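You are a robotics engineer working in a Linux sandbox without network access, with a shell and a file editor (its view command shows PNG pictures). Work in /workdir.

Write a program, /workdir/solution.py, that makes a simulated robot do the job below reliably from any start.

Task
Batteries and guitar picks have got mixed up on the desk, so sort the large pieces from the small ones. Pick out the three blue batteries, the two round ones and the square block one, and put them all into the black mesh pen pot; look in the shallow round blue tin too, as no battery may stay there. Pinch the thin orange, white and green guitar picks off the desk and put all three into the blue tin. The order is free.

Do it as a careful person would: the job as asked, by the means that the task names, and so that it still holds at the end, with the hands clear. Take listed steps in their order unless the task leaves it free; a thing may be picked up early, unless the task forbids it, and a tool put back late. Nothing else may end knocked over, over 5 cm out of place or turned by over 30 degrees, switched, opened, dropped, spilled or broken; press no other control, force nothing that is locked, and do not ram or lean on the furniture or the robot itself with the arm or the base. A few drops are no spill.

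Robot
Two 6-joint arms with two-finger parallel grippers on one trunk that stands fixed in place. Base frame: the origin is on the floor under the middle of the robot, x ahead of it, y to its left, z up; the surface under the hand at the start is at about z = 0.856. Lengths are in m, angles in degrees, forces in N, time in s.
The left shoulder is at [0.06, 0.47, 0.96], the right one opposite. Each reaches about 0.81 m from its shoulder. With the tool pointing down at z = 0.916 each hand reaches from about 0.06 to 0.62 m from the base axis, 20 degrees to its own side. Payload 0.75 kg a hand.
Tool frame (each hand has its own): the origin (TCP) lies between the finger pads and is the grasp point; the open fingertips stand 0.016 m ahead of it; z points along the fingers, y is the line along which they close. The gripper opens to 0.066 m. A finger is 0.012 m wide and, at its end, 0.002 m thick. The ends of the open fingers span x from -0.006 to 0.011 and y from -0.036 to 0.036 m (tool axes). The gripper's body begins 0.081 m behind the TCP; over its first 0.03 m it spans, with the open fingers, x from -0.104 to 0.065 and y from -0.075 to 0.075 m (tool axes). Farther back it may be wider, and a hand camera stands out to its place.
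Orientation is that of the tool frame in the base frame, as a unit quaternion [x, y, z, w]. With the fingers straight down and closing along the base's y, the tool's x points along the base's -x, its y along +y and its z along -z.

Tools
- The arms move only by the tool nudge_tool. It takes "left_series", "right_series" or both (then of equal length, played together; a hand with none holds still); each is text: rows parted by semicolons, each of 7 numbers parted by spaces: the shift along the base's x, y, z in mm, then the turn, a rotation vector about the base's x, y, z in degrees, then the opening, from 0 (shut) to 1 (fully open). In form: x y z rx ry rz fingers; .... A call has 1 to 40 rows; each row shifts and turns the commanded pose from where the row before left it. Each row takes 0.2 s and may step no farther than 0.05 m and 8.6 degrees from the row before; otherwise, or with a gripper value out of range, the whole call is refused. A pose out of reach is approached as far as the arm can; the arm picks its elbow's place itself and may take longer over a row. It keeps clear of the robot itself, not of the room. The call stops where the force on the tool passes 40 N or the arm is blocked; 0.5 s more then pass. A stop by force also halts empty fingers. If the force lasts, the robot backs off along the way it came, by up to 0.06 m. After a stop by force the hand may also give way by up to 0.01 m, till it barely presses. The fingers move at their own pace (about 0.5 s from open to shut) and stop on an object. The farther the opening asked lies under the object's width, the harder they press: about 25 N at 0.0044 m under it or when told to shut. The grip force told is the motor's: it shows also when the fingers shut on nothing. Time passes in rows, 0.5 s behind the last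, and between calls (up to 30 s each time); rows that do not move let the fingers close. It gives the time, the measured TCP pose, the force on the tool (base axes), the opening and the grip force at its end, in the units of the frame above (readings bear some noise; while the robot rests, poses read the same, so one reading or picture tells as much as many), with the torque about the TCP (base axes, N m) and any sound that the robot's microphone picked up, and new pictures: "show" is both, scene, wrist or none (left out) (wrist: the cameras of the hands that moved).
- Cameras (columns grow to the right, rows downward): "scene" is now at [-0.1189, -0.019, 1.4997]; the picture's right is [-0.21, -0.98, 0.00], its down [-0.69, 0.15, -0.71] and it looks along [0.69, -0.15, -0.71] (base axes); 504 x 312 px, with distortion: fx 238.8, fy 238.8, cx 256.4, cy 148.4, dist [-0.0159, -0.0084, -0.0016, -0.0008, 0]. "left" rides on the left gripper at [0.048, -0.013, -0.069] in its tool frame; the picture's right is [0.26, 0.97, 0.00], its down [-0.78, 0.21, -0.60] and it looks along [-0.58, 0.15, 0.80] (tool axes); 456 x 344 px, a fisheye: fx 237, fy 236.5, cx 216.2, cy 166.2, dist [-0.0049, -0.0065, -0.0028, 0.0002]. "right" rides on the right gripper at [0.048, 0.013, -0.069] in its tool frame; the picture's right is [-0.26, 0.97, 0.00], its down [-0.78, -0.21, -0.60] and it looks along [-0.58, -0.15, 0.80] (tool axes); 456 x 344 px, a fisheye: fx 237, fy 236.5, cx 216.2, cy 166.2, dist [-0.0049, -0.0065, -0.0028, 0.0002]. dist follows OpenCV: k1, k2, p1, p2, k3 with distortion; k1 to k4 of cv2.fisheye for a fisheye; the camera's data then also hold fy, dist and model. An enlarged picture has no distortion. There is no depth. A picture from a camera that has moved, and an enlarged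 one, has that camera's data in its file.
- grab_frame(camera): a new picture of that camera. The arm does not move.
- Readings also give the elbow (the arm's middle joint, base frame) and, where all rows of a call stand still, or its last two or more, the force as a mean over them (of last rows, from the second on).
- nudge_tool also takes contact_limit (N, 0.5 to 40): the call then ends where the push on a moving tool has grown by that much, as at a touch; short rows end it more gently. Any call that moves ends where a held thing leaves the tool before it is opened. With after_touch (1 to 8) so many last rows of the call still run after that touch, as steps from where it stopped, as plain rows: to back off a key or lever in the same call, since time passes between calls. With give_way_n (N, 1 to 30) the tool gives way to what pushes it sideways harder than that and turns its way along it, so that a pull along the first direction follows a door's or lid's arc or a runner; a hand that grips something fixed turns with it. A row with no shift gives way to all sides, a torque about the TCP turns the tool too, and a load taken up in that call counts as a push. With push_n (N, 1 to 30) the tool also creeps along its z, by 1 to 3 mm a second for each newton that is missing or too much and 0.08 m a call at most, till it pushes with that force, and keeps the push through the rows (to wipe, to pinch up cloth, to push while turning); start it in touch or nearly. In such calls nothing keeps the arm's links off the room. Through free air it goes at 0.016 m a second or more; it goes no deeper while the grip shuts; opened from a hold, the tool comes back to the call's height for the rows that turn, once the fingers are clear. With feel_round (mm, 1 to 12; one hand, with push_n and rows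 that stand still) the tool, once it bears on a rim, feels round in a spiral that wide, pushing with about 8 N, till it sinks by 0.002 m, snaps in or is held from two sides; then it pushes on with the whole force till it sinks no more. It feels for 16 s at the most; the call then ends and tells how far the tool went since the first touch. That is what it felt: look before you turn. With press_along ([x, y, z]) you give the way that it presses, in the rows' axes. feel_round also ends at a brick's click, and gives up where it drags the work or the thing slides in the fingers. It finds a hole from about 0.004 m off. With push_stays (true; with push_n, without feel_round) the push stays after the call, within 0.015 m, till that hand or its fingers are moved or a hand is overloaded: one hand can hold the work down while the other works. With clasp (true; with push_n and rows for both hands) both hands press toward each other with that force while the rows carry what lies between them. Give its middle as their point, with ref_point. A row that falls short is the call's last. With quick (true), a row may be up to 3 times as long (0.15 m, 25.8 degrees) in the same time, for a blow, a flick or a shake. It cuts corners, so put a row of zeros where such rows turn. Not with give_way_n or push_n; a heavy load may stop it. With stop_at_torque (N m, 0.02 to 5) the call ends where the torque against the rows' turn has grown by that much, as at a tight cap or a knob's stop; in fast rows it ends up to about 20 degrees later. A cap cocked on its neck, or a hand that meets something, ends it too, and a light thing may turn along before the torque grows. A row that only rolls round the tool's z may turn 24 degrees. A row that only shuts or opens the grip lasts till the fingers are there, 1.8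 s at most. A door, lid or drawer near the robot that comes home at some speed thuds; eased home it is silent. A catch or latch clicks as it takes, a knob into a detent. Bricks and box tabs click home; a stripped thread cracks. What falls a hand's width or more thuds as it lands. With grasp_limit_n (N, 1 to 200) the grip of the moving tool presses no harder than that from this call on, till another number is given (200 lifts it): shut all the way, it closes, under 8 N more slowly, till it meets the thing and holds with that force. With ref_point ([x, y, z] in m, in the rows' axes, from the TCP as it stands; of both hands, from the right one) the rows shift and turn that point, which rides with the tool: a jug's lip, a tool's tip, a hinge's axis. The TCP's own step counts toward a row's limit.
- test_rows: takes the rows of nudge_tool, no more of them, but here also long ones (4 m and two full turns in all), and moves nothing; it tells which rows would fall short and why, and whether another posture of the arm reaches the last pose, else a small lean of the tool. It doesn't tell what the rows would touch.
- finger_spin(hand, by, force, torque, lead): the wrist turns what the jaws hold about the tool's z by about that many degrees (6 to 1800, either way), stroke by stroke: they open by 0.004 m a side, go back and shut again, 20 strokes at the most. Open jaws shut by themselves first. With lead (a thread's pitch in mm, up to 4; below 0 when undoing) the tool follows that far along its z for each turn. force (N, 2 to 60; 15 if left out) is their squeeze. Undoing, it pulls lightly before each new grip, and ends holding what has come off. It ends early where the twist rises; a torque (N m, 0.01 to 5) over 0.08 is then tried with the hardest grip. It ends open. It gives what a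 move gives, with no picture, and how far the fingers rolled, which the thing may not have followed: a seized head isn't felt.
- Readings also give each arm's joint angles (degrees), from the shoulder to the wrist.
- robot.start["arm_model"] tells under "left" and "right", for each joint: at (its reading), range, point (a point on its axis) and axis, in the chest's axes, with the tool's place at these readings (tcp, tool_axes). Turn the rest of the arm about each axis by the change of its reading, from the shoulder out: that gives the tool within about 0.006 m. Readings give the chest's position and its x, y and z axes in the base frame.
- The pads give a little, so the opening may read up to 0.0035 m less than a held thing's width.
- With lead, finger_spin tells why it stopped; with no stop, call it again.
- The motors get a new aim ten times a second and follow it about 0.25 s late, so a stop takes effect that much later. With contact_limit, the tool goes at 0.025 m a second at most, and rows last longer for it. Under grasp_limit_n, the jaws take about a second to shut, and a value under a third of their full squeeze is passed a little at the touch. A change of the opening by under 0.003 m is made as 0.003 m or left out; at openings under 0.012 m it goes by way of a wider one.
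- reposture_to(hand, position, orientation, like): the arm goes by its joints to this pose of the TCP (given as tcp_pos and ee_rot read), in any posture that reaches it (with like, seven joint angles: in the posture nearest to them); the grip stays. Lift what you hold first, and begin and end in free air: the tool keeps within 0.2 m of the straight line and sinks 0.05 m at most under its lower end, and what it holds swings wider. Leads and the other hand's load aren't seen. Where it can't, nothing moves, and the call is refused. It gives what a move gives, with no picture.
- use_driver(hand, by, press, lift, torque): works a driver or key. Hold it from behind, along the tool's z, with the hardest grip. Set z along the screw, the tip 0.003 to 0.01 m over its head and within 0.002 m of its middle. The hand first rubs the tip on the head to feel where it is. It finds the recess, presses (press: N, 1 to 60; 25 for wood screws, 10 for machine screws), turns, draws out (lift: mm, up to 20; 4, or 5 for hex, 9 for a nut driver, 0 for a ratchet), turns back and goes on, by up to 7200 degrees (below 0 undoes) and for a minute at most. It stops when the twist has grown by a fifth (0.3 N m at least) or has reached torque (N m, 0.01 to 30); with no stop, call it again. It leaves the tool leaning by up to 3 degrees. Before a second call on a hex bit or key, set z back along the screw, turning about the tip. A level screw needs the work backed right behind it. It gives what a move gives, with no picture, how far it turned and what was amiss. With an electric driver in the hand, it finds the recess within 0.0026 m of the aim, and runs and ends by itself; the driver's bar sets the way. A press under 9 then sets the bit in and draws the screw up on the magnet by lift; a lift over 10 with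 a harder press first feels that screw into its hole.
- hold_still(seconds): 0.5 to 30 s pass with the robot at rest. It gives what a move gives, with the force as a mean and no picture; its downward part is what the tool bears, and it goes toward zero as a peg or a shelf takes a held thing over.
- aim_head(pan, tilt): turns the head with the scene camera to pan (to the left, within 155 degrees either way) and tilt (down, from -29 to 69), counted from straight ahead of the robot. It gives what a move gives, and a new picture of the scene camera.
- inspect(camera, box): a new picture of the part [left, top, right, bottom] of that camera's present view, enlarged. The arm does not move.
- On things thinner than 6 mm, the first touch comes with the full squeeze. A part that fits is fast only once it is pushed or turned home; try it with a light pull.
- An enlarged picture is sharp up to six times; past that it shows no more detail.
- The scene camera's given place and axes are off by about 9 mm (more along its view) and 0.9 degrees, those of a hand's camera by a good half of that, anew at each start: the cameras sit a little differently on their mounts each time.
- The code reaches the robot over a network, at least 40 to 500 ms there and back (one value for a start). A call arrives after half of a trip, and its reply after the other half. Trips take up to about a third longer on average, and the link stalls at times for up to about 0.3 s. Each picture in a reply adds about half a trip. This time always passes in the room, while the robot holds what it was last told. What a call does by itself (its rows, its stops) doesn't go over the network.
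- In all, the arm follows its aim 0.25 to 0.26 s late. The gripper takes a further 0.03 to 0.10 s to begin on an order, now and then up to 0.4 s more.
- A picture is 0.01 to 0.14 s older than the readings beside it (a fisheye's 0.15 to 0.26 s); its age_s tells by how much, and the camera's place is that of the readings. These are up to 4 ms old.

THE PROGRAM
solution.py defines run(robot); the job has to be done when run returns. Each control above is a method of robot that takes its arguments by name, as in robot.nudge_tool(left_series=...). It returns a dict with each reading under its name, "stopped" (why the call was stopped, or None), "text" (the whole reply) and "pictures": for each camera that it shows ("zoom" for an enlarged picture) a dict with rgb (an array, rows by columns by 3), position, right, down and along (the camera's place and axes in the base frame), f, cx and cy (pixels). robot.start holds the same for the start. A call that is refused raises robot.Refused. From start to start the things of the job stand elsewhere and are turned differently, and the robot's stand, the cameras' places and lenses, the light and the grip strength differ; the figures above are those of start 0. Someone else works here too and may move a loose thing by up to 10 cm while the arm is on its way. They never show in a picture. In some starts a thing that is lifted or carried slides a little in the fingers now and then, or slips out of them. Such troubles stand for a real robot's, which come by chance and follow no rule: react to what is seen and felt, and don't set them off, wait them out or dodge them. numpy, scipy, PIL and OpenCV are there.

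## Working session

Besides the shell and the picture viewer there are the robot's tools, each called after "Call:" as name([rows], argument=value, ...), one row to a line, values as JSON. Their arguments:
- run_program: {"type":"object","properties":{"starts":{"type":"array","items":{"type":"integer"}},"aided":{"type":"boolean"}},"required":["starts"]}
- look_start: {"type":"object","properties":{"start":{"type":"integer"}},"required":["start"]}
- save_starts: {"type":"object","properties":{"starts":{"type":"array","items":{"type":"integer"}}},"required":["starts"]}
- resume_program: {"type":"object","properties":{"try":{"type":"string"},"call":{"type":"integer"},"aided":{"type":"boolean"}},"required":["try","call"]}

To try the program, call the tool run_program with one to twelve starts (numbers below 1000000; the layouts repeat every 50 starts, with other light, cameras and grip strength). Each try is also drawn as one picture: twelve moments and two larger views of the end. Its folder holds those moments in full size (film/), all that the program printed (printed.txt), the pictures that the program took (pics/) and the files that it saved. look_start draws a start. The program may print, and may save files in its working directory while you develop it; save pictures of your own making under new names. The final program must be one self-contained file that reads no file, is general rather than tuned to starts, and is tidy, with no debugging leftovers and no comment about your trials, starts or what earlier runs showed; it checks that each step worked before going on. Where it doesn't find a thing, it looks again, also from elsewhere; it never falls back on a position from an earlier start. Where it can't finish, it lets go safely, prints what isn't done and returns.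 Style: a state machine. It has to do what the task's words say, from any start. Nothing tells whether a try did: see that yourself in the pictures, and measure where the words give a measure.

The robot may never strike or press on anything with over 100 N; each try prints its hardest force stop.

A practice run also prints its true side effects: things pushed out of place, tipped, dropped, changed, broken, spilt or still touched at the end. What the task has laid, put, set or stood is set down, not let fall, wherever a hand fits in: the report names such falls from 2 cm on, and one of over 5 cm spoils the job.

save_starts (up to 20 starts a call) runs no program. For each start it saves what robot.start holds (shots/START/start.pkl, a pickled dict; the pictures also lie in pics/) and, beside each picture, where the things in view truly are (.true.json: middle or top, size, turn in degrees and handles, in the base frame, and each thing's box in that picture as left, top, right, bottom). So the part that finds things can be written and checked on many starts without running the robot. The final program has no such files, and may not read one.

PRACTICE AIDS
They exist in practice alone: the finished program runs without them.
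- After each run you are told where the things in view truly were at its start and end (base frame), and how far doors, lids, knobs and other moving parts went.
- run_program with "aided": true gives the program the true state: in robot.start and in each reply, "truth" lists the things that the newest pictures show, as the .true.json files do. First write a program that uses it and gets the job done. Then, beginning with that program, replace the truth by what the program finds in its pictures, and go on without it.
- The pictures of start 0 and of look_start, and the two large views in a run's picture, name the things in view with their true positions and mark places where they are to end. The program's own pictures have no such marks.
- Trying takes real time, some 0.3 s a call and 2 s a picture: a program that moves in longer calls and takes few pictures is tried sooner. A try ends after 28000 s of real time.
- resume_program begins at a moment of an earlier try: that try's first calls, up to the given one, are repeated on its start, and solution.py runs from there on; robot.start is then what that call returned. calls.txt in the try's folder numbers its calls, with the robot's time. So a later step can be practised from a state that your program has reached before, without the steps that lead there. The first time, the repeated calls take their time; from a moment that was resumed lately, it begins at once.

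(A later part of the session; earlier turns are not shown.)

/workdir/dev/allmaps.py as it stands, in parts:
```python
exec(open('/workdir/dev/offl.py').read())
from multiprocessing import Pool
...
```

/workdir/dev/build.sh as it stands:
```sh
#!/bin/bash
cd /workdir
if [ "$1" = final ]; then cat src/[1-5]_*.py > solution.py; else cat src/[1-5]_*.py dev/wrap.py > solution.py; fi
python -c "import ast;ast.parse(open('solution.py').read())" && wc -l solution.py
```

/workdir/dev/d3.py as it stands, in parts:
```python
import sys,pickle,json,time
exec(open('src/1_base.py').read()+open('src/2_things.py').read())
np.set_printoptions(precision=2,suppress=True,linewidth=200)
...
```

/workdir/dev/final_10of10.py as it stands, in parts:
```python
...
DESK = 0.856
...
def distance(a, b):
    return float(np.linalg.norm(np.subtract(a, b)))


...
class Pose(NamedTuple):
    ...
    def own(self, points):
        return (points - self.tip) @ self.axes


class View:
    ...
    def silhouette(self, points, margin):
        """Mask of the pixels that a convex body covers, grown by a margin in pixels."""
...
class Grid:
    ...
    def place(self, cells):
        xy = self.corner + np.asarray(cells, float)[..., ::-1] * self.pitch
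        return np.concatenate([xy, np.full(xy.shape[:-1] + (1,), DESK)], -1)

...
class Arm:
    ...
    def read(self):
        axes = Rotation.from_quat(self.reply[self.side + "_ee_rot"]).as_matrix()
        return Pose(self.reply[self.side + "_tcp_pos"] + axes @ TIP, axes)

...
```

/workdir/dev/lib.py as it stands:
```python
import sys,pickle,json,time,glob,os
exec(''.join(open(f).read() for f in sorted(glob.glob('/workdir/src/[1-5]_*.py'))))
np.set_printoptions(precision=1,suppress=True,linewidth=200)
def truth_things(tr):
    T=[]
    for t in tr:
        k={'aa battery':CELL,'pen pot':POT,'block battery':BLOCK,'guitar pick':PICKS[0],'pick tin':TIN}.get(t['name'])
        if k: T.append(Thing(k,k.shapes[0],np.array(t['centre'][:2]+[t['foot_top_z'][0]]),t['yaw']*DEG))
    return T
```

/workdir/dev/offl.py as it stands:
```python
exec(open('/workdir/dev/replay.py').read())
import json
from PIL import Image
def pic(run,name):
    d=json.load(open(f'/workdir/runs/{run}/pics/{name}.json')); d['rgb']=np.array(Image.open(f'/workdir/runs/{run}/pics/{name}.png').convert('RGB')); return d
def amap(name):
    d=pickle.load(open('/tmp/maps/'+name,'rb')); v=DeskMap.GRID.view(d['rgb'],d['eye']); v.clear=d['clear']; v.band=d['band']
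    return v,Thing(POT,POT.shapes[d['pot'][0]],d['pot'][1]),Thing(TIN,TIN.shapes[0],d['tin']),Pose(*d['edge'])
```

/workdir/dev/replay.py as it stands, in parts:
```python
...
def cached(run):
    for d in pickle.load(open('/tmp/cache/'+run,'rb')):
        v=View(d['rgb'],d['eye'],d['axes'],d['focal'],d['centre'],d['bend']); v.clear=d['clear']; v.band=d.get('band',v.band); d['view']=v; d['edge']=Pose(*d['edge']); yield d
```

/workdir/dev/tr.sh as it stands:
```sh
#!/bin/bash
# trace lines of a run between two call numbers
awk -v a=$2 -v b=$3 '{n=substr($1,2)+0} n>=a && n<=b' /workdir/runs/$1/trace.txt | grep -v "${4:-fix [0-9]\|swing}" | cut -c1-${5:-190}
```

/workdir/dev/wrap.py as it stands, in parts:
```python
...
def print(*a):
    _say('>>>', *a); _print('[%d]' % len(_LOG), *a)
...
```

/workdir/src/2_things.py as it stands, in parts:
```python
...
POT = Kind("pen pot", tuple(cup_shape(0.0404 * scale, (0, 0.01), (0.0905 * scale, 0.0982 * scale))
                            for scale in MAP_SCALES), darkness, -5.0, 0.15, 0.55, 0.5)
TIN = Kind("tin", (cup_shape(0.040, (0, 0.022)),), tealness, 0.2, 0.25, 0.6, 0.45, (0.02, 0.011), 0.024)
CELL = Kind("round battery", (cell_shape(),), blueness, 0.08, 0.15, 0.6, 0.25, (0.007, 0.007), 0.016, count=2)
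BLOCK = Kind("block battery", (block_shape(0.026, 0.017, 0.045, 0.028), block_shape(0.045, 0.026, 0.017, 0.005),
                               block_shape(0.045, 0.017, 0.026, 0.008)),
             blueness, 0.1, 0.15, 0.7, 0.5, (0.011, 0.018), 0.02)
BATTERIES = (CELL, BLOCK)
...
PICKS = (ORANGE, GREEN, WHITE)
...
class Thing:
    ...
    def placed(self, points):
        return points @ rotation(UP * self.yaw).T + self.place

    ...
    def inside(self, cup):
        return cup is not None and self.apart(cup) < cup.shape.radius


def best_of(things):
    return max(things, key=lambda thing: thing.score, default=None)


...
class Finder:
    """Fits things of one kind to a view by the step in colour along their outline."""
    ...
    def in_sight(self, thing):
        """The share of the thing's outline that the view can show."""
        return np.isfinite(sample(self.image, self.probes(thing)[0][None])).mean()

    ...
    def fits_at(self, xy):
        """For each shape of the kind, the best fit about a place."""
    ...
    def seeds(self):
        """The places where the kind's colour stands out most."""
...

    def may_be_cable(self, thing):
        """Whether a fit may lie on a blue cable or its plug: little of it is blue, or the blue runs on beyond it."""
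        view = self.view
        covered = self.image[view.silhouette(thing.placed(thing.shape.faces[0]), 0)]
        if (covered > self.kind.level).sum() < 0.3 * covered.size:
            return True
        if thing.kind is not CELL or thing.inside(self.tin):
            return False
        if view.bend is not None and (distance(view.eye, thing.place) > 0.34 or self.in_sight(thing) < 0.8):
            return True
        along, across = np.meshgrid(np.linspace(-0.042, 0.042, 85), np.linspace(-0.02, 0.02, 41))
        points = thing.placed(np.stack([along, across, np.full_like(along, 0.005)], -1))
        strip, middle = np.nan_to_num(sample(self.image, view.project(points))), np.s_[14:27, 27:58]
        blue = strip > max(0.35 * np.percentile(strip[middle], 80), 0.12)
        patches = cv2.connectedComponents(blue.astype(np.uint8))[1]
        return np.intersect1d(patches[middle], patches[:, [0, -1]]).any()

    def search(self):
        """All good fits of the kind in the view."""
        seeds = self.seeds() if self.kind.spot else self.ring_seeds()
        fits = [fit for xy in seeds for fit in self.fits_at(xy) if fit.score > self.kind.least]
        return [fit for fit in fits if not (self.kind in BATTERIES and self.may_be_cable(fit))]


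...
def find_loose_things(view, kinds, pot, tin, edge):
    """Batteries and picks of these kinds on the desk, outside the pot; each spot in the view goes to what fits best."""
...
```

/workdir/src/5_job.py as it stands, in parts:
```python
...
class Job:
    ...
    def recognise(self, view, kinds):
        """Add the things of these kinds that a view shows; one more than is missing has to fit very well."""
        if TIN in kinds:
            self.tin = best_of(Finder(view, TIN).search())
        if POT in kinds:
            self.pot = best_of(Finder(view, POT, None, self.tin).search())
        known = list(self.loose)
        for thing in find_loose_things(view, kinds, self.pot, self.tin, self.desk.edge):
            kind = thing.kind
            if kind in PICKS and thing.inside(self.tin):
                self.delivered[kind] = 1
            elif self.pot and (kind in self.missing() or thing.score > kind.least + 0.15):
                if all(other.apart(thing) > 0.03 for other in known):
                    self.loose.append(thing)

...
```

```bash
cd /workdir && python3 - <<'E'
import sys; sys.path.insert(0,'dev'); from sub import sub
sub('src/2_things.py','''    def may_be_cable(self, thing):
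        """Whether a fit may lie on a blue cable or its plug: little of it is blue, or the blue runs on beyond it."""
        view = self.view
        covered = self.image[view.silhouette(thing.placed(thing.shape.faces[0]), 0)]
        if (covered > self.kind.level).sum() < 0.3 * covered.size:
            return True
        if thing.kind is not CELL or thing.inside(self.tin):
            return False
        if view.bend is not None and (distance(view.eye, thing.place) > 0.34 or self.in_sight(thing) < 0.8):
            return True
''','''    def is_doubtful(self, thing):
        """Whether a battery's fit may lie on something else that is blue, such as a cable or its plug.

        It may where little of it is blue, and for a round one also where it is poorly seen or the blue runs on.
        """
        view = self.view
        covered = self.image[view.silhouette(thing.placed(thing.shape.faces[0]), 0)]
        if (covered > self.kind.level).sum() < min(0.3 * covered.size, 0.6 * np.isfinite(covered).sum()):
            return True
        if thing.kind is not CELL or thing.inside(self.tin):
            return False
        if self.in_sight(thing) < 0.8 or view.bend is not None and distance(view.eye, thing.place) > 0.34:
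            return True
''')
sub('src/2_things.py','self.may_be_cable(fit)','self.is_doubtful(fit)')
sub('src/5_job.py','thing.score > kind.least + 0.15','thing.score > kind.least + 0.05')
sub('src/5_job.py','one more than is missing has to fit very well','one more than is missing has to fit better')
E
sed -i 's/may_be_cable/is_doubtful/g' dev/scan_*.py; awk 'length>120{print FILENAME": "FNR": "length}' src/*.py; ls /tmp/cache | tr '\n' ' '; cat dev/cache.py | head -30
cat > dev/scan_all.py <<'E'
exec(open('/workdir/dev/offl.py').read())
from multiprocessing import Pool
def one(name):
    v,pot,tin,edge=amap(name)
    th=[t for t in find_loose_things(v,(*BATTERIES,*PICKS),pot,tin,edge) if not (t.kind in PICKS and t.inside(tin))]
    first=int(name[-7:-4])<12
    if first and len(th)==6 and not any(t.kind is BLOCK and t.shape is not BLOCK.shapes[0] for t in th) or not first and not th: return name,None
    return name,' '.join('%s%d(%d,%d)%.2f'%(t.kind.name[:5],t.kind.shapes.index(t.shape),*((t.place[:2]-(edge.tip[0],tin.place[1]))*1000),t.score) for t in th)
with Pool(2) as p:
    for n,o in p.imap(one,sorted(os.listdir('/tmp/maps'))):
        if o is not None: print(n[:-4],o)
E
OMP_NUM_THREADS=1 timeout 570 python3 dev/scan_all.py 2>&1 | cut -c1-220
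```

```text
009_start4 009_start5 009_start6 009_start7 023_start0 023_start1 023_start2 023_start3 024_start1 024_start10 024_start2 025_start10 025_start11 025_start2 025_start4 025_start5 025_start6 026_start12 026_start13 026_start14 026_start15 026_start16 026_start7 026_start8 026_start9 027_start20 028_start29 028_start50 028_start57 029_start51 030_start51 030_start58 030_start71 # caches located views of runs, with the truth, for offline work on the finders
exec(open('/workdir/dev/replay.py').read())
os.makedirs('/tmp/cache',exist_ok=True)
for run in sys.argv[1:]:
    if os.path.exists('/tmp/cache/'+run): continue
    start,L=load(run); out=[]; truth={}
    tr=[start.get('truth')]+[None if isinstance(r,str) else r.get('truth') for _,_,r in L]
    for i,k,o,v in views(run):
        d=o if k=='map' else o.desk
        out.append(dict(call=i,kind=k,rgb=v.rgb.round().astype(np.uint8),eye=v.eye,axes=v.axes,focal=v.focal,centre=v.centre,bend=v.bend,clear=v.clear,band=v.band,
            edge=tuple(d.edge),fix=None if k=='map' else (o.pairs and len(o.pairs[0])),truth=[t for x in (tr[i-5:i+1] if k=='map' else tr[i:i+1]) for t in (x or [])]))
    pickle.dump(out,open('/tmp/cache/'+run,'wb'))
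023_start2_286 orang0(5,177)0.96
024_start10_022 block0(218,141)0.97 white0(83,-106)1.00 green0(277,-158)0.97 orang0(98,183)0.96 round0(250,-220)0.93 round0(128,-5)0.85
024_start2_024 block0(205,183)0.99 white0(40,-52)1.00 round0(121,-291)0.99 green0(178,-82)0.99 orang0(120,188)0.94 round0(131,-5)0.83
025_start4_005 white0(49,-181)1.00 block2(312,165)0.98 green0(232,-78)0.98 orang0(154,230)0.97 round0(131,-5)0.83 round0(148,-234)0.82
026_start12_112 white0(39,-108)1.00 green0(149,-77)0.99 orang0(197,123)0.97
026_start15_234 round0(162,-248)0.73
027_start23_190 green0(28,-75)1.00
029_start54_005 white0(52,-178)1.00 block2(306,165)0.99 orang0(150,226)0.96 green0(232,-76)0.95 round0(130,-5)0.84 round0(151,-230)0.79
```

```bash
cd /workdir && cat > dev/scan_hand.py <<'E'
exec(open('/workdir/dev/replay.py').read())
from multiprocessing import Pool
def one(run):
    pot=tin=None; out=[]; n=0; off=np.zeros(2); block=None
    for d in cached(run):
        v=d['view']
        for t in d['truth']:
            if t['name']=='block battery': block=np.array(t['centre'][:2])
        if d['kind']=='map':
            tin=best_of(Finder(v,TIN).search()); pot=best_of(Finder(v,POT,None,tin).search()); continue
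        if not d['fix'] or v.eye[2]<DESK+0.15 or pot is None or d['call']<20: continue
        n+=1
        f=Finder(v,BLOCK,pot,tin)
        for xy in f.seeds()[:5]:
            t=best_of(f.fits_at(xy))
            if t.score>BLOCK.least and not t.inside(pot) and not f.is_doubtful(t) and d['edge'].own(t.place)[0]>0 and distance(t.place[:2],block)>0.06:
                c=f.image[v.silhouette(t.placed(t.shape.faces[0]),0)]
                out.append('%d:(%d,%d) s%.2f all%.2f vis%.2f in%.2f d%.2f'%(d['call'],*(t.place[:2]*1000),t.score,(c>BLOCK.level).mean(),(c>BLOCK.level).sum()/max(np.isfinite(c).sum(),1),f.in_sight(t),distance(v.eye,t.place)))
    return run,n,out
runs=[r for r in sorted(os.listdir('/tmp/cache')) if r>='025']
with Pool(2) as p:
    for r,n,o in p.imap(one,runs): print(r,n,' | '.join(o),flush=True)
E
OMP_NUM_THREADS=1 timeout 575 python3 dev/scan_hand.py 2>&1 | cut -c1-330
```

```text
025_start10 20 34:(709,8) s0.82 all0.34 vis0.51 in0.56 d0.32
025_start11 29 34:(463,9) s0.81 all0.35 vis0.72 in0.46 d0.19 | 61:(634,-38) s0.76 all0.35 vis0.36 in0.93 d0.39 | 61:(635,-39) s0.75 all0.34 vis0.34 in0.94 d0.39 | 159:(642,-36) s0.84 all0.32 vis0.56 in0.55 d0.27
025_start2 21 72:(640,-57) s0.77 all0.29 vis0.87 in0.44 d0.27 | 72:(650,-62) s0.74 all0.37 vis0.70 in0.51 d0.27
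025_start4 20 34:(658,131) s0.72 all0.62 vis0.92 in0.49 d0.34 | 50:(645,162) s0.71 all0.95 vis0.98 in0.85 d0.33 | 52:(657,145) s0.73 all0.88 vis0.97 in0.73 d0.32 | 72:(637,-92) s0.75 all0.31 vis0.39 in0.71 d0.37 | 89:(630,-99) s0.75 all0.45 vis0.45 in0.56 d0.32 | 118:(641,-81) s0.80 all0.34 vis0.66 in0.49 d0.31 | 175:(456,-77) s
025_start5 19 32:(735,101) s0.90 all0.34 vis0.90 in0.44 d0.37 | 34:(724,80) s0.80 all0.32 vis0.83 in0.43 d0.33 | 49:(706,94) s0.74 all0.69 vis0.95 in0.53 d0.33 | 51:(688,116) s0.83 all0.46 vis0.66 in0.55 d0.31 | 51:(455,50) s0.71 all0.42 vis0.51 in0.42 d0.19 | 68:(657,72) s0.75 all0.56 vis0.87 in0.56 d0.32 | 68:(642,29) s0.71 al
025_start6 17 35:(700,74) s0.80 all0.31 vis0.95 in0.42 d0.33 | 54:(691,117) s0.75 all0.80 vis0.86 in0.76 d0.30 | 71:(667,75) s0.85 all0.47 vis0.86 in0.49 d0.32 | 71:(634,13) s0.77 all0.28 vis0.88 in0.42 d0.30
026_start12 19 32:(726,52) s0.87 all0.36 vis0.92 in0.44 d0.34 | 34:(709,-38) s0.86 all0.32 vis0.63 in0.50 d0.31 | 71:(679,-40) s0.74 all0.69 vis0.77 in0.74 d0.29 | 71:(700,23) s0.73 all0.68 vis0.97 in0.62 d0.30
026_start13 20 58:(687,-42) s0.85 all0.33 vis0.35 in0.88 d0.44 | 58:(687,-42) s0.85 all0.33 vis0.35 in0.88 d0.44 | 68:(713,0) s0.83 all0.46 vis1.00 in0.47 d0.32
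026_start14 18 24:(385,-223) s0.73 all0.54 vis0.58 in0.40 d0.36 | 34:(706,-24) s0.75 all0.63 vis0.87 in0.55 d0.33 | 36:(702,-44) s0.74 all0.38 vis0.64 in0.49 d0.30 | 36:(461,7) s0.71 all0.47 vis0.75 in0.52 d0.19 | 51:(687,67) s0.84 all0.56 vis0.82 in0.52 d0.31 | 53:(671,58) s0.72 all0.57 vis0.96 in0.53 d0.27 | 59:(462,-6) s0.79 
026_start15 32 59:(646,-53) s0.88 all0.25 vis0.85 in0.43 d0.30 | 59:(686,-54) s0.74 all0.33 vis0.49 in0.51 d0.33 | 96:(448,-258) s0.86 all0.25 vis0.61 in0.40 d0.28
026_start16 18 50:(706,14) s0.71 all0.62 vis0.90 in0.48 d0.32 | 68:(672,-38) s0.76 all0.62 vis0.77 in0.61 d0.32 | 68:(664,2) s0.75 all0.50 vis0.89 in0.50 d0.31 | 70:(671,-63) s0.76 all0.63 vis0.77 in0.60 d0.30
026_start7 20 44:(567,206) s0.76 all0.55 vis0.93 in0.48 d0.31 | 44:(636,-57) s0.81 all0.46 vis0.48 in0.51 d0.34 | 46:(640,-49) s0.72 all0.34 vis0.40 in0.67 d0.30 | 51:(636,-57) s0.85 all0.44 vis0.51 in0.49 d0.32 | 78:(636,-57) s0.81 all0.61 vis0.61 in0.42 d0.34 | 80:(577,183) s0.70 all0.35 vis0.59 in0.38 d0.28 | 86:(635,-56) s0.
026_start8 19 51:(456,-5) s0.76 all0.59 vis0.64 in0.40 d0.20 | 66:(676,-39) s0.74 all0.72 vis0.79 in0.78 d0.34
026_start9 21 72:(653,-55) s0.85 all0.46 vis0.96 in0.47 d0.28
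027_start20 21 24:(407,-139) s0.72 all0.15 vis0.70 in0.31 d0.31 | 32:(718,52) s0.84 all0.53 vis0.88 in0.51 d0.35 | 34:(714,27) s0.71 all0.43 vis0.78 in0.49 d0.32 | 66:(654,-51) s0.71 all0.55 vis0.91 in0.56 d0.32 | 68:(648,-54) s0.77 all0.51 vis0.93 in0.52 d0.28 | 137:(648,-23) s0.83 all0.33 vis0.36 in0.84 d0.48 | 137:(648,-25) s
028_start29 19 
028_start50 16 33:(718,39) s0.89 all0.56 vis0.75 in0.56 d0.33 | 35:(723,14) s0.83 all0.49 vis0.75 in0.53 d0.31 | 73:(705,8) s0.71 all0.38 vis0.94 in0.44 d0.31
028_start57 20 32:(666,-13) s0.81 all0.43 vis0.57 in0.44 d0.34 | 34:(652,-14) s0.76 all0.28 vis0.83 in0.35 d0.30 | 40:(661,-13) s0.86 all0.42 vis0.64 in0.43 d0.33 | 51:(618,237) s0.77 all0.46 vis0.89 in0.49 d0.33 | 76:(704,-12) s0.95 all0.34 vis0.40 in0.71 d0.54 | 76:(708,-15) s0.94 all0.34 vis0.39 in0.76 d0.54 | 95:(673,-14) s0
029_start51 37 157:(624,-65) s0.75 all0.30 vis0.35 in0.49 d0.35 | 285:(622,-64) s0.90 all0.30 vis0.73 in0.44 d0.28
030_start51 30 162:(637,-9) s0.86 all0.66 vis0.82 in0.63 d0.30 | 164:(627,-1) s0.77 all0.42 vis0.91 in0.48 d0.26 | 285:(621,-64) s0.87 all0.28 vis0.75 in0.44 d0.28
030_start58 28 54:(712,31) s0.88 all0.59 vis0.72 in0.62 d0.32 | 54:(670,-39) s0.72 all0.47 vis0.69 in0.51 d0.29 | 56:(712,15) s0.84 all0.46 vis0.58 in0.58 d0.30 | 117:(676,-58) s0.84 all0.61 vis0.91 in0.58 d0.32 | 163:(662,-74) s0.73 all0.93 vis0.96 in0.86 d0.29
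030_start71 28 71:(415,-88) s0.75 all0.38 vis0.87 in0.38 d0.18 | 120:(687,-32) s0.79 all0.65 vis0.88 in0.53 d0.33 | 165:(710,-11) s0.72 all0.43 vis0.97 in0.47 d0.32 | 173:(431,-20) s0.81 all0.34 vis0.64 in0.49 d0.27
```

```bash
cd /workdir && python3 - <<'E'
import sys; sys.path.insert(0,'dev'); from sub import sub
sub('src/2_things.py','''        It may where little of it is blue, and for a round one also where it is poorly seen or the blue runs on.
        """
        view = self.view
        covered''','''        It may where it is poorly seen, where little of it is blue, or where the blue runs on beyond a round one.
        """
        view, by_hand = self.view, self.view.bend is not None
        if by_hand and distance(view.eye, thing.place) > 0.34:
            return True
        if (by_hand or thing.kind is CELL) and self.in_sight(thing) < 0.8:
            return True
        covered''')
sub('src/2_things.py','''        if self.in_sight(thing) < 0.8 or view.bend is not None and distance(view.eye, thing.place) > 0.34:
            return True
''','')
s=open('dev/scan_hand.py').read()
s=s.replace("""            if t.score>BLOCK.least and not t.inside(pot) and not f.is_doubtful(t) and d['edge'].own(t.place)[0]>0 and distance(t.place[:2],block)>0.06:""",
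"""            if t.score>BLOCK.least and not t.inside(pot) and not f.is_doubtful(t) and distance(t.place[:2],block)<=0.04: true.append((round(t.score,2),round(distance(v.eye,t.place),2)))
            if t.score>BLOCK.least and not t.inside(pot) and not f.is_doubtful(t) and d['edge'].own(t.place)[0]>0 and distance(t.place[:2],block)>0.04:""")
s=s.replace("out=[]; n=0;","out=[]; true=[]; n=0;").replace("return run,n,out","return run,n,out,true").replace("for r,n,o in p.imap(one,runs): print(r,n,' | '.join(o),flush=True)","TR=[]\n    for r,n,o,t in p.imap(one,runs):\n        TR+=t\n        if o: print(r,n,' | '.join(o),flush=True)\nprint(len(TR),sorted(TR)[:25])")
open('dev/scan_hand.py','w').write(s)
E
OMP_NUM_THREADS=1 timeout 575 python3 dev/scan_hand.py 2>&1 | cut -c1-420
```

```text
025_start4 20 50:(645,162) s0.71 all0.95 vis0.98 in0.85 d0.33
030_start51 30 140:(400,111) s0.74 all0.35 vis0.39 in0.83 d0.20
030_start58 28 163:(662,-74) s0.73 all0.93 vis0.96 in0.86 d0.29
42 [(0.7, 0.22), (0.71, 0.24), (0.71, 0.25), (0.73, 0.21), (0.76, 0.19), (0.77, 0.19), (0.82, 0.24), (0.84, 0.22), (0.85, 0.21), (0.86, 0.22), (0.86, 0.29), (0.87, 0.22), (0.87, 0.32), (0.88, 0.33), (0.9, 0.22), (0.9, 0.23), (0.91, 0.22), (0.91, 0.22), (0.91, 0.22), (0.91, 0.22), (0.92, 0.23), (0.93, 0.22), (0.93, 0.25), (0.94, 0.21), (0.94, 0.21)]
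```

```bash
cd /workdir && dev/build.sh && grep -n "may_be_cable\|find_loose_things\|home_in" solution.py
```

```text
1780 solution.py
613:def find_loose_things(view, kinds, pot, tin, edge):
1319:        for thing in find_loose_things(view, kinds, self.pot, self.tin, self.desk.edge):
1437:    def home_in(self, plan, heights):
1545:        plan = self.home_in(self.plan, (HOVER, 0.02, 0.008))
1638:        plan = self.home_in(plan, (plan.hover,))
```

Call:
run_program(starts=[54,4,52,55,56,86], aided=true)

```text
start 54: the program ran to its end; ended at 510 s after 178 calls; force stops 0; side effects: none; picture: runs/034_start54/film.png
truly, at the start (base frame, m): aa battery middle [0.43, -0.05, 0.867], turned -90.0 degrees; pen pot middle [0.495, 0.071, 0.905], turned -79.0 degrees; aa battery middle [0.443, -0.276, 0.863], turned -47.0 degrees; block battery middle [0.591, 0.119, 0.88], turned 74.0 degrees; guitar pick middle [0.457, 0.179, 0.857], turned 112.0 degrees; pick tin middle [0.43, -0.05, 0.867], turned -90.0 degrees; guitar pick middle [0.347, -0.232, 0.857], turned -12.0 degrees; guitar pick middle [0.532, -0.125, 0.857], turned 160.0 degrees; patch cable plug middle [0.613, -0.12, 0.862], turned 180.0 degrees; number pad comma key middle [0.594, 0.224, 0.873], slid to -0.0 (shut 0.0, open 0.003); left click button middle [0.621, 0.047, 0.876], slid to -0.0 (shut 0.0, open 0.001); number pad dot key middle [0.594, 0.243, 0.873], slid to -0.0 (shut 0.0, open 0.003); patch cable plug middle [0.613, -0.075, 0.862], turned 180.0 degrees; right click button middle [0.626, 0.011, 0.876], slid to -0.0 (shut 0.0, open 0.001); number pad 0 key middle [0.593, 0.271, 0.873], slid to -0.0 (shut 0.0, open 0.003)
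truly, at the end (base frame, m): aa battery middle [0.508, 0.069, 0.867], turned -123.0 degrees; pen pot middle [0.497, 0.075, 0.905], turned -79.0 degrees; aa battery middle [0.486, 0.073, 0.867], turned 76.0 degrees; block battery middle [0.591, 0.119, 0.88], turned 74.0 degrees; guitar pick middle [0.432, -0.062, 0.862], turned -133.0 degrees; pick tin middle [0.431, -0.049, 0.867], turned -90.0 degrees; guitar pick middle [0.434, -0.041, 0.861], turned -16.0 degrees; guitar pick middle [0.421, -0.052, 0.862], turned -20.0 degrees; right Alt key middle [0.589, 0.439, 0.873], slid to -0.0 (shut 0.0, open 0.003); Space key middle [0.587, 0.51, 0.873], slid to -0.0 (shut 0.0, open 0.003); Sys key middle [0.589, 0.416, 0.873], slid to -0.0 (shut 0.0, open 0.003); Menu key middle [0.59, 0.392, 0.873], slid to -0.0 (shut 0.0, open 0.003); M key middle [0.607, 0.475, 0.873], slid to -0.0 (shut 0.0, open 0.003); comma key middle [0.607, 0.456, 0.873], slid to -0.0 (shut 0.0, open 0.003); N key middle [0.606, 0.494, 0.873], slid to -0.0 (shut 0.0, open 0.003); dot key middle [0.608, 0.438, 0.873], slid to -0.0 (shut 0.0, open 0.003)
truly, parts that move: number pad comma key slides from 0 (shut) to 3 (open) mm: -0 at the start, -0 to -0 on the way, -0 at the end; left click button slides from 0 (shut) to 1 (open) mm: -0 at the start, -0 to -0 on the way, -0 at the end; number pad dot key slides from 0 (shut) to 3 (open) mm: -0 at the start, -0 to -0 on the way, -0 at the end; right click button slides from 0 (shut) to 1 (open) mm: -0 at the start, -0 to -0 on the way, -0 at the end; number pad 0 key slides from 0 (shut) to 3 (open) mm: -0 at the start, -0 to -0 on the way, -0 at the end; Space key slides from 0 (shut) to 3 (open) mm: -0 at the start, -0 to -0 on the way, -0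 at the end; right Alt key slides from 0 (shut) to 3 (open) mm: -0 at the start, -0 to -0 on the way, -0 at the end; Sys key slides from 0 (shut) to 3 (open) mm: -0 at the start, -0 to -0 on the way, -0 at the end
[42] Trouble: the pen pot has moved.
[178] Not done: 1 block battery not seen to go into the pen pot.
pr SU +! RECOVER ca re + as s P as s s P as s s P ch SU ch SEARCH ch SEARCH ch SEARCH ch SEARCH ch ap ch fi t=510 cpu=43

start 4: the program ran to its end; ended at 468 s after 162 calls; force stops 0; side effects: none; picture: runs/034_start4/film.png
truly, at the start (base frame, m): aa battery middle [0.43, -0.05, 0.867], turned -90.0 degrees; pen pot middle [0.495, 0.071, 0.905], turned -79.0 degrees; aa battery middle [0.443, -0.276, 0.863], turned -47.0 degrees; block battery middle [0.591, 0.119, 0.88], turned 74.0 degrees; guitar pick middle [0.457, 0.18, 0.857], turned 112.0 degrees; pick tin middle [0.43, -0.05, 0.867], turned -90.0 degrees; guitar pick middle [0.347, -0.232, 0.857], turned -12.0 degrees; guitar pick middle [0.532, -0.125, 0.857], turned 160.0 degrees; patch cable plug middle [0.613, -0.12, 0.862], turned 180.0 degrees; patch cable plug middle [0.613, -0.075, 0.862], turned -180.0 degrees; left click button middle [0.621, 0.047, 0.876], slid to -0.0 (shut 0.0, open 0.001); number pad comma key middle [0.594, 0.224, 0.873], slid to -0.0 (shut 0.0, open 0.003); right click button middle [0.626, 0.011, 0.876], slid to -0.0 (shut 0.0, open 0.001); number pad dot key middle [0.594, 0.243, 0.873], slid to -0.0 (shut 0.0, open 0.003); number pad Ent key middle [0.613, 0.224, 0.873], slid to -0.0 (shut 0.0, open 0.003)
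truly, at the end (base frame, m): aa battery middle [0.494, 0.081, 0.867], turned -41.0 degrees; pen pot middle [0.498, 0.074, 0.905], turned -79.0 degrees; aa battery middle [0.492, 0.057, 0.867], turned -18.0 degrees; block battery middle [0.591, 0.119, 0.88], turned 74.0 degrees; guitar pick middle [0.442, -0.057, 0.861], turned -22.0 degrees; pick tin middle [0.431, -0.05, 0.867], turned -90.0 degrees; guitar pick middle [0.431, -0.048, 0.861], turned -11.0 degrees; guitar pick middle [0.422, -0.042, 0.862], turned -17.0 degrees; right Alt key middle [0.589, 0.44, 0.873], slid to -0.0 (shut 0.0, open 0.003); Space key middle [0.587, 0.51, 0.873], slid to -0.0 (shut 0.0, open 0.003); Sys key middle [0.589, 0.416, 0.873], slid to -0.0 (shut 0.0, open 0.003); Menu key middle [0.59, 0.393, 0.873], slid to -0.0 (shut 0.0, open 0.003); right Ctrl key middle [0.591, 0.369, 0.873], slid to -0.0 (shut 0.0, open 0.003); slash key middle [0.608, 0.419, 0.873], slid to -0.0 (shut 0.0, open 0.003); Alt key middle [0.585, 0.581, 0.873], slid to -0.0 (shut 0.0, open 0.003); talk button middle [0.417, 0.741, 0.894], slid to -0.0 (shut 0.0, open 0.002)
truly, parts that move: left click button slides from 0 (shut) to 1 (open) mm: -0 at the start, -0 to -0 on the way, -0 at the end; number pad comma key slides from 0 (shut) to 3 (open) mm: -0 at the start, -0 to -0 on the way, -0 at the end; right click button slides from 0 (shut) to 1 (open) mm: -0 at the start, -0 to -0 on the way, -0 at the end; number pad dot key slides from 0 (shut) to 3 (open) mm: -0 at the start, -0 to -0 on the way, -0 at the end; number pad Ent key slides from 0 (shut) to 3 (open) mm: -0 at the start, -0 to -0 on the way, -0 at the end; Space key slides from 0 (shut) to 3 (open) mm: -0 at the start, -0 to -0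 on the way, -0 at the end; right Alt key slides from 0 (shut) to 3 (open) mm: -0 at the start, -0 to -0 on the way, -0 at the end; Sys key slides from 0 (shut) to 3 (open) mm: -0 at the start, -0 to -0 on the way, -0 at the end
[162] Not done: 1 block battery not seen to go into the pen pot.
pr SU + + as s P as s s P as s s P ch SU ch fi t=467 cpu=37

start 52: the program ran to its end; ended at 518 s after 177 calls; force stops 0; side effects: none; picture: runs/034_start52/film.png
truly, at the start (base frame, m): aa battery middle [0.43, 0.0, 0.867], turned -90.0 degrees; pen pot middle [0.545, 0.0, 0.905], turned -90.0 degrees; aa battery middle [0.421, -0.296, 0.863], turned 91.0 degrees; block battery middle [0.504, 0.184, 0.88], turned -82.0 degrees; guitar pick middle [0.419, 0.186, 0.857], turned -4.0 degrees; pick tin middle [0.43, 0.0, 0.867], turned -90.0 degrees; guitar pick middle [0.339, -0.05, 0.857], turned -147.0 degrees; guitar pick middle [0.475, -0.085, 0.857], turned -32.0 degrees; desk down button middle [0.296, -0.135, 0.819], slid to -0.0 (shut 0.0, open 0.002); left click button middle [0.621, 0.097, 0.876], slid to -0.0 (shut 0.0, open 0.001); right click button middle [0.626, 0.061, 0.876], slid to -0.0 (shut 0.0, open 0.001)
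truly, at the end (base frame, m): aa battery middle [0.571, -0.01, 0.885], turned -63.0 degrees; pen pot middle [0.544, 0.001, 0.905], turned -90.0 degrees; aa battery middle [0.552, -0.011, 0.867], turned 55.0 degrees; block battery middle [0.533, 0.009, 0.869], turned 135.0 degrees; guitar pick middle [0.429, 0.015, 0.861], turned -161.0 degrees; pick tin middle [0.431, 0.0, 0.867], turned -90.0 degrees; guitar pick middle [0.439, -0.012, 0.861], turned 23.0 degrees; guitar pick middle [0.446, 0.002, 0.862], turned -18.0 degrees; right Alt key middle [0.589, 0.489, 0.873], slid to -0.0 (shut 0.0, open 0.003); Sys key middle [0.589, 0.466, 0.873], slid to -0.0 (shut 0.0, open 0.003); Space key middle [0.587, 0.56, 0.873], slid to -0.0 (shut 0.0, open 0.003); right Shift key middle [0.609, 0.434, 0.873], slid to -0.0 (shut 0.0, open 0.003); Enter key middle [0.628, 0.429, 0.873], slid to -0.0 (shut 0.0, open 0.003); computer keyboard middle [0.633, 0.478, 0.863], turned -89.0 degrees; number pad 0 key middle [0.593, 0.321, 0.873], slid to -0.0 (shut 0.0, open 0.003); Fn key middle [0.585, 0.654, 0.873], slid to -0.0 (shut 0.0, open 0.003)
truly, parts that move: desk down button slides from 0 (shut) to 2 (open) mm: -0 at the start, -0 to -0 on the way, -0 at the end; left click button slides from 0 (shut) to 1 (open) mm: -0 at the start, -0 to -0 on the way, -0 at the end; right click button slides from 0 (shut) to 1 (open) mm: -0 at the start, -0 to -0 on the way, -0 at the end; Sys key slides from 0 (shut) to 3 (open) mm: -0 at the start, -0 to -0 on the way, -0 at the end; right Shift key slides from 0 (shut) to 3 (open) mm: -0 at the start, -0 to -0 on the way, -0 at the end; Enter key slides from 0 (shut) to 3 (open) mm: -0 at the start, -0 to -0 on the way, -0 at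 the end; number pad 0 key slides from 0 (shut) to 3 (open) mm: -0 at the start, -0 to -0 on the way, -0 at the end; number pad 1 key slides from 0 (shut) to 3 (open) mm: -0 at the start, -0 to -0 on the way, -0 at the end
[177] The batteries are in the pen pot and the picks are in the tin.
pr SU + + + as s P as s P as s s P ch SU ch fi t=516 cpu=40

start 55: the program ran to its end; ended at 546 s after 189 calls; force stops 0; side effects: none; picture: runs/034_start55/film.png
truly, at the start (base frame, m): aa battery middle [0.43, 0.05, 0.867], turned -90.0 degrees; pen pot middle [0.545, 0.05, 0.905], turned -90.0 degrees; aa battery middle [0.348, -0.079, 0.863], turned -136.0 degrees; block battery middle [0.523, 0.272, 0.88], turned -103.0 degrees; guitar pick middle [0.337, 0.129, 0.857], turned 160.0 degrees; pick tin middle [0.43, 0.05, 0.867], turned -90.0 degrees; guitar pick middle [0.323, -0.162, 0.857], turned 61.0 degrees; guitar pick middle [0.406, -0.097, 0.857], turned -2.0 degrees; left click button middle [0.621, 0.147, 0.876], slid to -0.0 (shut 0.0, open 0.001); right click button middle [0.626, 0.111, 0.876], slid to -0.0 (shut 0.0, open 0.001); patch cable plug middle [0.613, -0.02, 0.862], turned 180.0 degrees
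truly, at the end (base frame, m): aa battery middle [0.556, 0.065, 0.867], turned -36.0 degrees; pen pot middle [0.546, 0.05, 0.905], turned -90.0 degrees; aa battery middle [0.551, 0.031, 0.867], turned -165.0 degrees; block battery middle [0.539, 0.042, 0.883], turned -74.0 degrees; guitar pick middle [0.422, 0.061, 0.862], turned -153.0 degrees; pick tin middle [0.43, 0.05, 0.867], turned -90.0 degrees; guitar pick middle [0.434, 0.047, 0.861], turned -158.0 degrees; guitar pick middle [0.431, 0.057, 0.863], turned -11.0 degrees; right Shift key middle [0.609, 0.484, 0.873], slid to -0.0 (shut 0.0, open 0.003); number pad 0 key middle [0.593, 0.371, 0.873], slid to -0.0 (shut 0.0, open 0.003); Space key middle [0.587, 0.61, 0.873], slid to -0.0 (shut 0.0, open 0.003); Enter key middle [0.628, 0.479, 0.873], slid to -0.0 (shut 0.0, open 0.003); computer keyboard middle [0.633, 0.528, 0.863], turned -88.0 degrees; backslash key middle [0.647, 0.473, 0.873], slid to -0.0 (shut 0.0, open 0.003); Back key middle [0.666, 0.478, 0.873], slid to -0.0 (shut 0.0, open 0.003); number pad equals key middle [0.632, 0.325, 0.873], slid to -0.0 (shut 0.0, open 0.003)
truly, parts that move: left click button slides from 0 (shut) to 1 (open) mm: -0 at the start, -0 to -0 on the way, -0 at the end; right click button slides from 0 (shut) to 1 (open) mm: -0 at the start, -0 to -0 on the way, -0 at the end; right Shift key slides from 0 (shut) to 3 (open) mm: -0 at the start, -0 to -0 on the way, -0 at the end; number pad 0 key slides from 0 (shut) to 3 (open) mm: -0 at the start, -0 to -0 on the way, -0 at the end; Space key slides from 0 (shut) to 3 (open) mm: -0 at the start, -0 to -0 on the way, -0 at the end; Enter key slides from 0 (shut) to 3 (open) mm: -0 at the start, -0 to -0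 on the way, -0 at the end; backslash key slides from 0 (shut) to 3 (open) mm: -0 at the start, -0 to -0 on the way, -0 at the end; Back key slides from 0 (shut) to 3 (open) mm: -0 at the start, -0 to -0 on the way, -0 at the end
[189] The batteries are in the pen pot and the picks are in the tin.
pr SU + + + as as s P as SU as s P as s P ch SU ch fi t=545 cpu=45

start 56: the program ran to its end; ended at 511 s after 183 calls; force stops 0; side effects: none; picture: runs/034_start56/film.png
truly, at the start (base frame, m): aa battery middle [0.43, 0.05, 0.867], turned -90.0 degrees; pen pot middle [0.545, 0.05, 0.905], turned -90.0 degrees; aa battery middle [0.504, -0.158, 0.863], turned -162.0 degrees; block battery middle [0.45, 0.117, 0.88], turned -158.0 degrees; guitar pick middle [0.323, 0.143, 0.857], turned -80.0 degrees; pick tin middle [0.43, 0.05, 0.867], turned -90.0 degrees; guitar pick middle [0.435, -0.084, 0.857], turned 114.0 degrees; guitar pick middle [0.582, -0.137, 0.857], turned 12.0 degrees
truly, at the end (base frame, m): aa battery middle [0.556, 0.065, 0.867], turned -35.0 degrees; pen pot middle [0.546, 0.05, 0.905], turned -90.0 degrees; aa battery middle [0.527, 0.055, 0.874], turned -104.0 degrees; block battery middle [0.549, 0.043, 0.883], turned 138.0 degrees; guitar pick middle [0.438, 0.045, 0.861], turned -157.0 degrees; pick tin middle [0.437, 0.05, 0.867], turned -90.0 degrees; guitar pick middle [0.443, 0.056, 0.862], turned -19.0 degrees; guitar pick middle [0.42, 0.049, 0.861], turned -21.0 degrees; right Shift key middle [0.609, 0.484, 0.873], slid to -0.0 (shut 0.0, open 0.003); number pad 0 key middle [0.593, 0.371, 0.873], slid to -0.0 (shut 0.0, open 0.003); Space key middle [0.587, 0.61, 0.873], slid to -0.0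 (shut 0.0, open 0.003); number pad dot key middle [0.594, 0.343, 0.873], slid to -0.0 (shut 0.0, open 0.003); Enter key middle [0.628, 0.479, 0.873], slid to -0.0 (shut 0.0, open 0.003); number pad 2 key middle [0.612, 0.362, 0.873], slid to -0.0 (shut 0.0, open 0.003); number pad comma key middle [0.594, 0.324, 0.873], slid to -0.0 (shut 0.0, open 0.003); number pad 3 key middle [0.613, 0.343, 0.873], slid to -0.0 (shut 0.0, open 0.003)
truly, parts that move: right Ctrl key slides from 0 (shut) to 3 (open) mm: -0 at the start, -0 to -0 on the way, -0 at the end; right Shift key slides from 0 (shut) to 3 (open) mm: -0 at the start, -0 to -0 on the way, -0 at the end; number pad 0 key slides from 0 (shut) to 3 (open) mm: -0 at the start, -0 to -0 on the way, -0 at the end; Space key slides from 0 (shut) to 3 (open) mm: -0 at the start, -0 to -0 on the way, -0 at the end; Enter key slides from 0 (shut) to 3 (open) mm: -0 at the start, -0 to -0 on the way, -0 at the end; N key slides from 0 (shut) to 3 (open) mm: -0 at the start, -0 to -0 on the way, -0 at the end; B key slides from 0 (shut) to 3 (open) mm: -0 at the start, -0 to -0 on the way, -0 at the end; Menu key slides from 0 (shut) to 3 (open) mm: -0 at the start, -0 to -0 on the way, -0 at the end
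[183] The batteries are in the pen pot and the picks are in the tin.
pr SU + + + as P as s s s P as s s P ch SU ch fi t=511 cpu=40

start 86: the program ran to its end; ended at 597 s after 218 calls; force stops 0; side effects: none; picture: runs/034_start86/film.png
truly, at the start (base frame, m): aa battery middle [0.43, 0.0, 0.867], turned -90.0 degrees; pen pot middle [0.545, 0.0, 0.905], turned -90.0 degrees; aa battery middle [0.53, -0.175, 0.863], turned 66.0 degrees; block battery middle [0.507, 0.191, 0.88], turned -113.0 degrees; guitar pick middle [0.35, 0.182, 0.857], turned 139.0 degrees; pick tin middle [0.43, 0.0, 0.867], turned -90.0 degrees; guitar pick middle [0.39, -0.153, 0.857], turned 58.0 degrees; guitar pick middle [0.445, -0.171, 0.857], turned 70.0 degrees; left click button middle [0.621, 0.097, 0.876], slid to -0.0 (shut 0.0, open 0.001); right click button middle [0.626, 0.061, 0.876], slid to -0.0 (shut 0.0, open 0.001); patch cable plug middle [0.613, -0.07, 0.862], turned 180.0 degrees; patch cable plug middle [0.613, -0.025, 0.862], turned 180.0 degrees
truly, at the end (base frame, m): aa battery middle [0.572, -0.012, 0.885], turned 140.0 degrees; pen pot middle [0.546, 0.0, 0.905], turned -90.0 degrees; aa battery middle [0.543, 0.002, 0.867], turned 100.0 degrees; block battery middle [0.565, 0.009, 0.884], turned -55.0 degrees; guitar pick middle [0.431, 0.001, 0.861], turned -22.0 degrees; pick tin middle [0.431, 0.0, 0.867], turned -90.0 degrees; guitar pick middle [0.439, 0.003, 0.862], turned -8.0 degrees; guitar pick middle [0.414, -0.009, 0.861], turned -19.0 degrees; right Alt key middle [0.589, 0.489, 0.873], slid to -0.0 (shut 0.0, open 0.003); Sys key middle [0.589, 0.466, 0.873], slid to -0.0 (shut 0.0, open 0.003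); Menu key middle [0.59, 0.442, 0.873], slid to -0.0 (shut 0.0, open 0.003); right Ctrl key middle [0.591, 0.419, 0.873], slid to -0.0 (shut 0.0, open 0.003); Space key middle [0.587, 0.56, 0.873], slid to -0.0 (shut 0.0, open 0.003); right Shift key middle [0.609, 0.434, 0.873], slid to -0.0 (shut 0.0, open 0.003); Enter key middle [0.628, 0.429, 0.873], slid to -0.0 (shut 0.0, open 0.003); number pad 0 key middle [0.593, 0.321, 0.873], slid to -0.0 (shut 0.0, open 0.003)
truly, parts that move: left click button slides from 0 (shut) to 1 (open) mm: -0 at the start, -0 to -0 on the way, -0 at the end; right click button slides from 0 (shut) to 1 (open) mm: -0 at the start, -0 to -0 on the way, -0 at the end; Sys key slides from 0 (shut) to 3 (open) mm: -0 at the start, -0 to -0 on the way, -0 at the end; right Alt key slides from 0 (shut) to 3 (open) mm: -0 at the start, -0 to -0 on the way, -0 at the end; Menu key slides from 0 (shut) to 3 (open) mm: -0 at the start, -0 to -0 on the way, -0 at the end; right Ctrl key slides from 0 (shut) to 3 (open) mm: -0 at the start, -0 to -0 on the way, -0 at the end; Space key slides from 0 (shut) to 3 (open) mm: -0 at the start, -0 to -0 on the way, -0 at the end; Down key slides from 0 (shut) to 3 (open) mm: -0 at the start, -0 to -0 on the way, -0 at the end
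[218] The batteries are in the pen pot and the picks are in the tin.
pr SU + + + as s s P as as SU as s s P as SU as s s P ch SU ch fi t=596 cpu=51
```

```bash
cd /workdir && for r in 034_start4 034_start54; do echo == $r; grep -i "block\|missing" runs/$r/trace.txt | cut -c1-250 | awk 'NR<=4 || NR%3==0' | head -12; done; echo; grep -i "block" runs/025_start4/trace.txt | cut -c1-200 | head -12; dev/tr.sh 034_start54 172 178 | cut -c1-200
```

```text
== 034_start4
[25]     ['pen p2(498.8,65.1,0;0.86)', 'tin0(433.0,-57.3,0;0.95)', 'white0(350.0,-238.8,261;1.00)', 'orang0(458.3,174.8,24;0.98)', 'block2(617.1,109.3,76;0.98)', 'green0(534.8,-136.5,72;0.98)', 'round0(433.4,-63.1,89;0.83)', 'round0(449.5,-292.0,131;
[90]     seen block2(617.1,109.3,76;0.98) -> unseen
[95]     seen block2(617.1,109.3,76;0.98) -> unseen
[162]     ['pen p2(502.3,68.0,0;0.90)', 'tin0(434.4,-57.0,0;0.95)', 'block1(626.2,110.1,87;0.88)'] missing []
== 034_start54
[23]     ['pen p1(486.9,74.7,0;0.89)', 'tin0(423.9,-45.0,0;0.90)', 'white0(345.5,-222.3,261;1.00)', 'block2(600.3,119.0,83;0.98)', 'orang0(445.7,181.2,25;0.96)', 'green0(524.0,-120.5,72;0.94)', 'round0(424.1,-50.7,91;0.83)', 'round0(443.1,-273.3,132;
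[97]     seen block2(600.3,119.0,83;0.98) -> unseen
[102]     seen block2(600.3,119.0,83;0.98) -> unseen
[172]     ['pen p1(488.9,79.3,0;0.88)', 'tin0(424.8,-43.5,0;0.90)'] missing ['block battery']
[174]     ['pen p1(488.9,79.3,0;0.88)', 'tin0(424.8,-43.5,0;0.90)'] missing ['block battery']
[176]     block0(580.5,122.0,78;0.97) left c13.7 lean21 roll-8 st575 z28 op34 goal None over -274.9

[25]     ['pen p0(499.9,65.5,0;0.89)', 'tin0(432.8,-57.0,0;0.95)', 'block0(596.3,113.8,79;1.00)', 'white0(349.8,-238.8,259;1.00)', 'orang0(458.2,175.0,24;0.98)', 'green0(534.5,-136.3,72;0.98)', 'round
[58]     block0(596.3,113.8,79;1.00) left c12.0 lean21 roll-8 st577 z28 op40 goal None over -283.3
[59]     seen block0(586.5,108.7,73;0.99) -> block0(586.5,108.7,73;0.99)
[71]     ['pen p0(501.7,66.2,0;0.84)', 'tin0(439.0,-56.3,0;0.95)', 'white0(349.8,-238.8,259;1.00)', 'orang0(458.2,175.0,24;0.98)', 'green0(534.5,-136.3,72;0.98)', 'block0(598.0,115.0,143;0.79)'] missi
[71]     block0(598.0,115.0,143;0.79) left c5.0 lean26 roll-8 st568 z28 op31 goal None over -280.1
[72]     seen block0(596.3,112.1,79;0.95) -> block0(596.3,112.1,79;0.95)
[72]     block0(596.3,112.1,79;0.95) left c4.5 lean41 roll8 st584 z28 op31 goal None over -283.3
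[74]     seen block0(596.3,112.1,79;0.95) -> block0(595.3,112.4,70;0.97)
[75]     seen block0(595.3,112.4,70;0.97) -> block0(596.3,112.6,75;0.97)
[76]     seen block0(596.3,112.6,75;0.97) -> block0(595.3,113.1,75;0.97)
[172]   edge 295.4 0.69
[172]     ['pen p1(488.9,79.3,0;0.88)', 'tin0(424.8,-43.5,0;0.90)'] missing ['block battery']
[172] == CHOOSE t=483
[172] == SEARCH t=483
[173]   l travel tip [432.4  59.9 125.6] err [-7.2 -0.6 -9.4] rot [ 0.   0.8 -0.9] F [-12.7  17.4  -4.7] w 65.8
[173]     ['pen p1(488.9,79.3,0;0.88)', 'tin0(424.8,-43.5,0;0.90)'] missing ['block battery']
[173] == CHOOSE t=492
[173] == SEARCH t=492
[174]     fix None shift [-6.4 10.4 -4. ] turn [-1.   2.6  0.8]
[174]   l travel tip [552.3 145.9 135.1] err [0.2 0.1 0.1] rot [ 0.   0.2 -0.5] F [-20.2  13.7  -6.5] w 65.8
[174]     ['pen p1(488.9,79.3,0;0.88)', 'tin0(424.8,-43.5,0;0.90)'] missing ['block battery']
[174] == CHOOSE t=495
[174] == SEARCH t=495
[175]   l travel tip [393.7 271.4 139.8] err [-6.3 -8.6  4.8] rot [-1.  -0.7  0.7] F [15.1 -9.   2.4] w 65.8
[175]     ['pen p1(488.9,79.3,0;0.88)', 'tin0(424.8,-43.5,0;0.90)'] missing ['block battery']
[175] == CHOOSE t=498
[175] == SEARCH t=498
[176]   l travel tip [548.3 282.1 133.7] err [-1.7  2.1 -1.3] rot [-0.5 -0.3 -0.7] F [-22.5   8.3  -8.4] w 65.8
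[176]     ['pen p1(488.9,79.3,0;0.88)', 'tin0(424.8,-43.5,0;0.90)', 'block0(580.5,122.0,78;0.97)'] missing []
[176] == CHOOSE t=502
[176]     block0(580.5,122.0,78;0.97) left c13.7 lean21 roll-8 st575 z28 op34 goal None over -274.9
[176] == APPROACH t=502
[177]     fix None shift [-13.    5.3  -4. ] turn [-2.1  1.8  0.6]
[177]   l travel tip [543.5 146.9 138. ] err [-0.3  1.1 -1.2] rot [0.4 0.1 0.6] F [-19.1  14.7  -5.7] w 33.6
[177]     seen block0(578.5,118.7,75;0.99) -> block0(578.5,118.7,75;0.99)
[177]     seen pen p1(488.9,79.3,0;0.88) -> unseen
[177] == CHOOSE t=505
[177] == FINISH t=505
[178]   l travel tip [352.4 469.7 252.3] err [ 2.4 -0.3  8.3] rot [-0.8 -0.9 -0.3] F [13.1 -1.   7.5] w 33.6
[178] >>> Not done: 1 block battery not seen to go into the pen pot.
```

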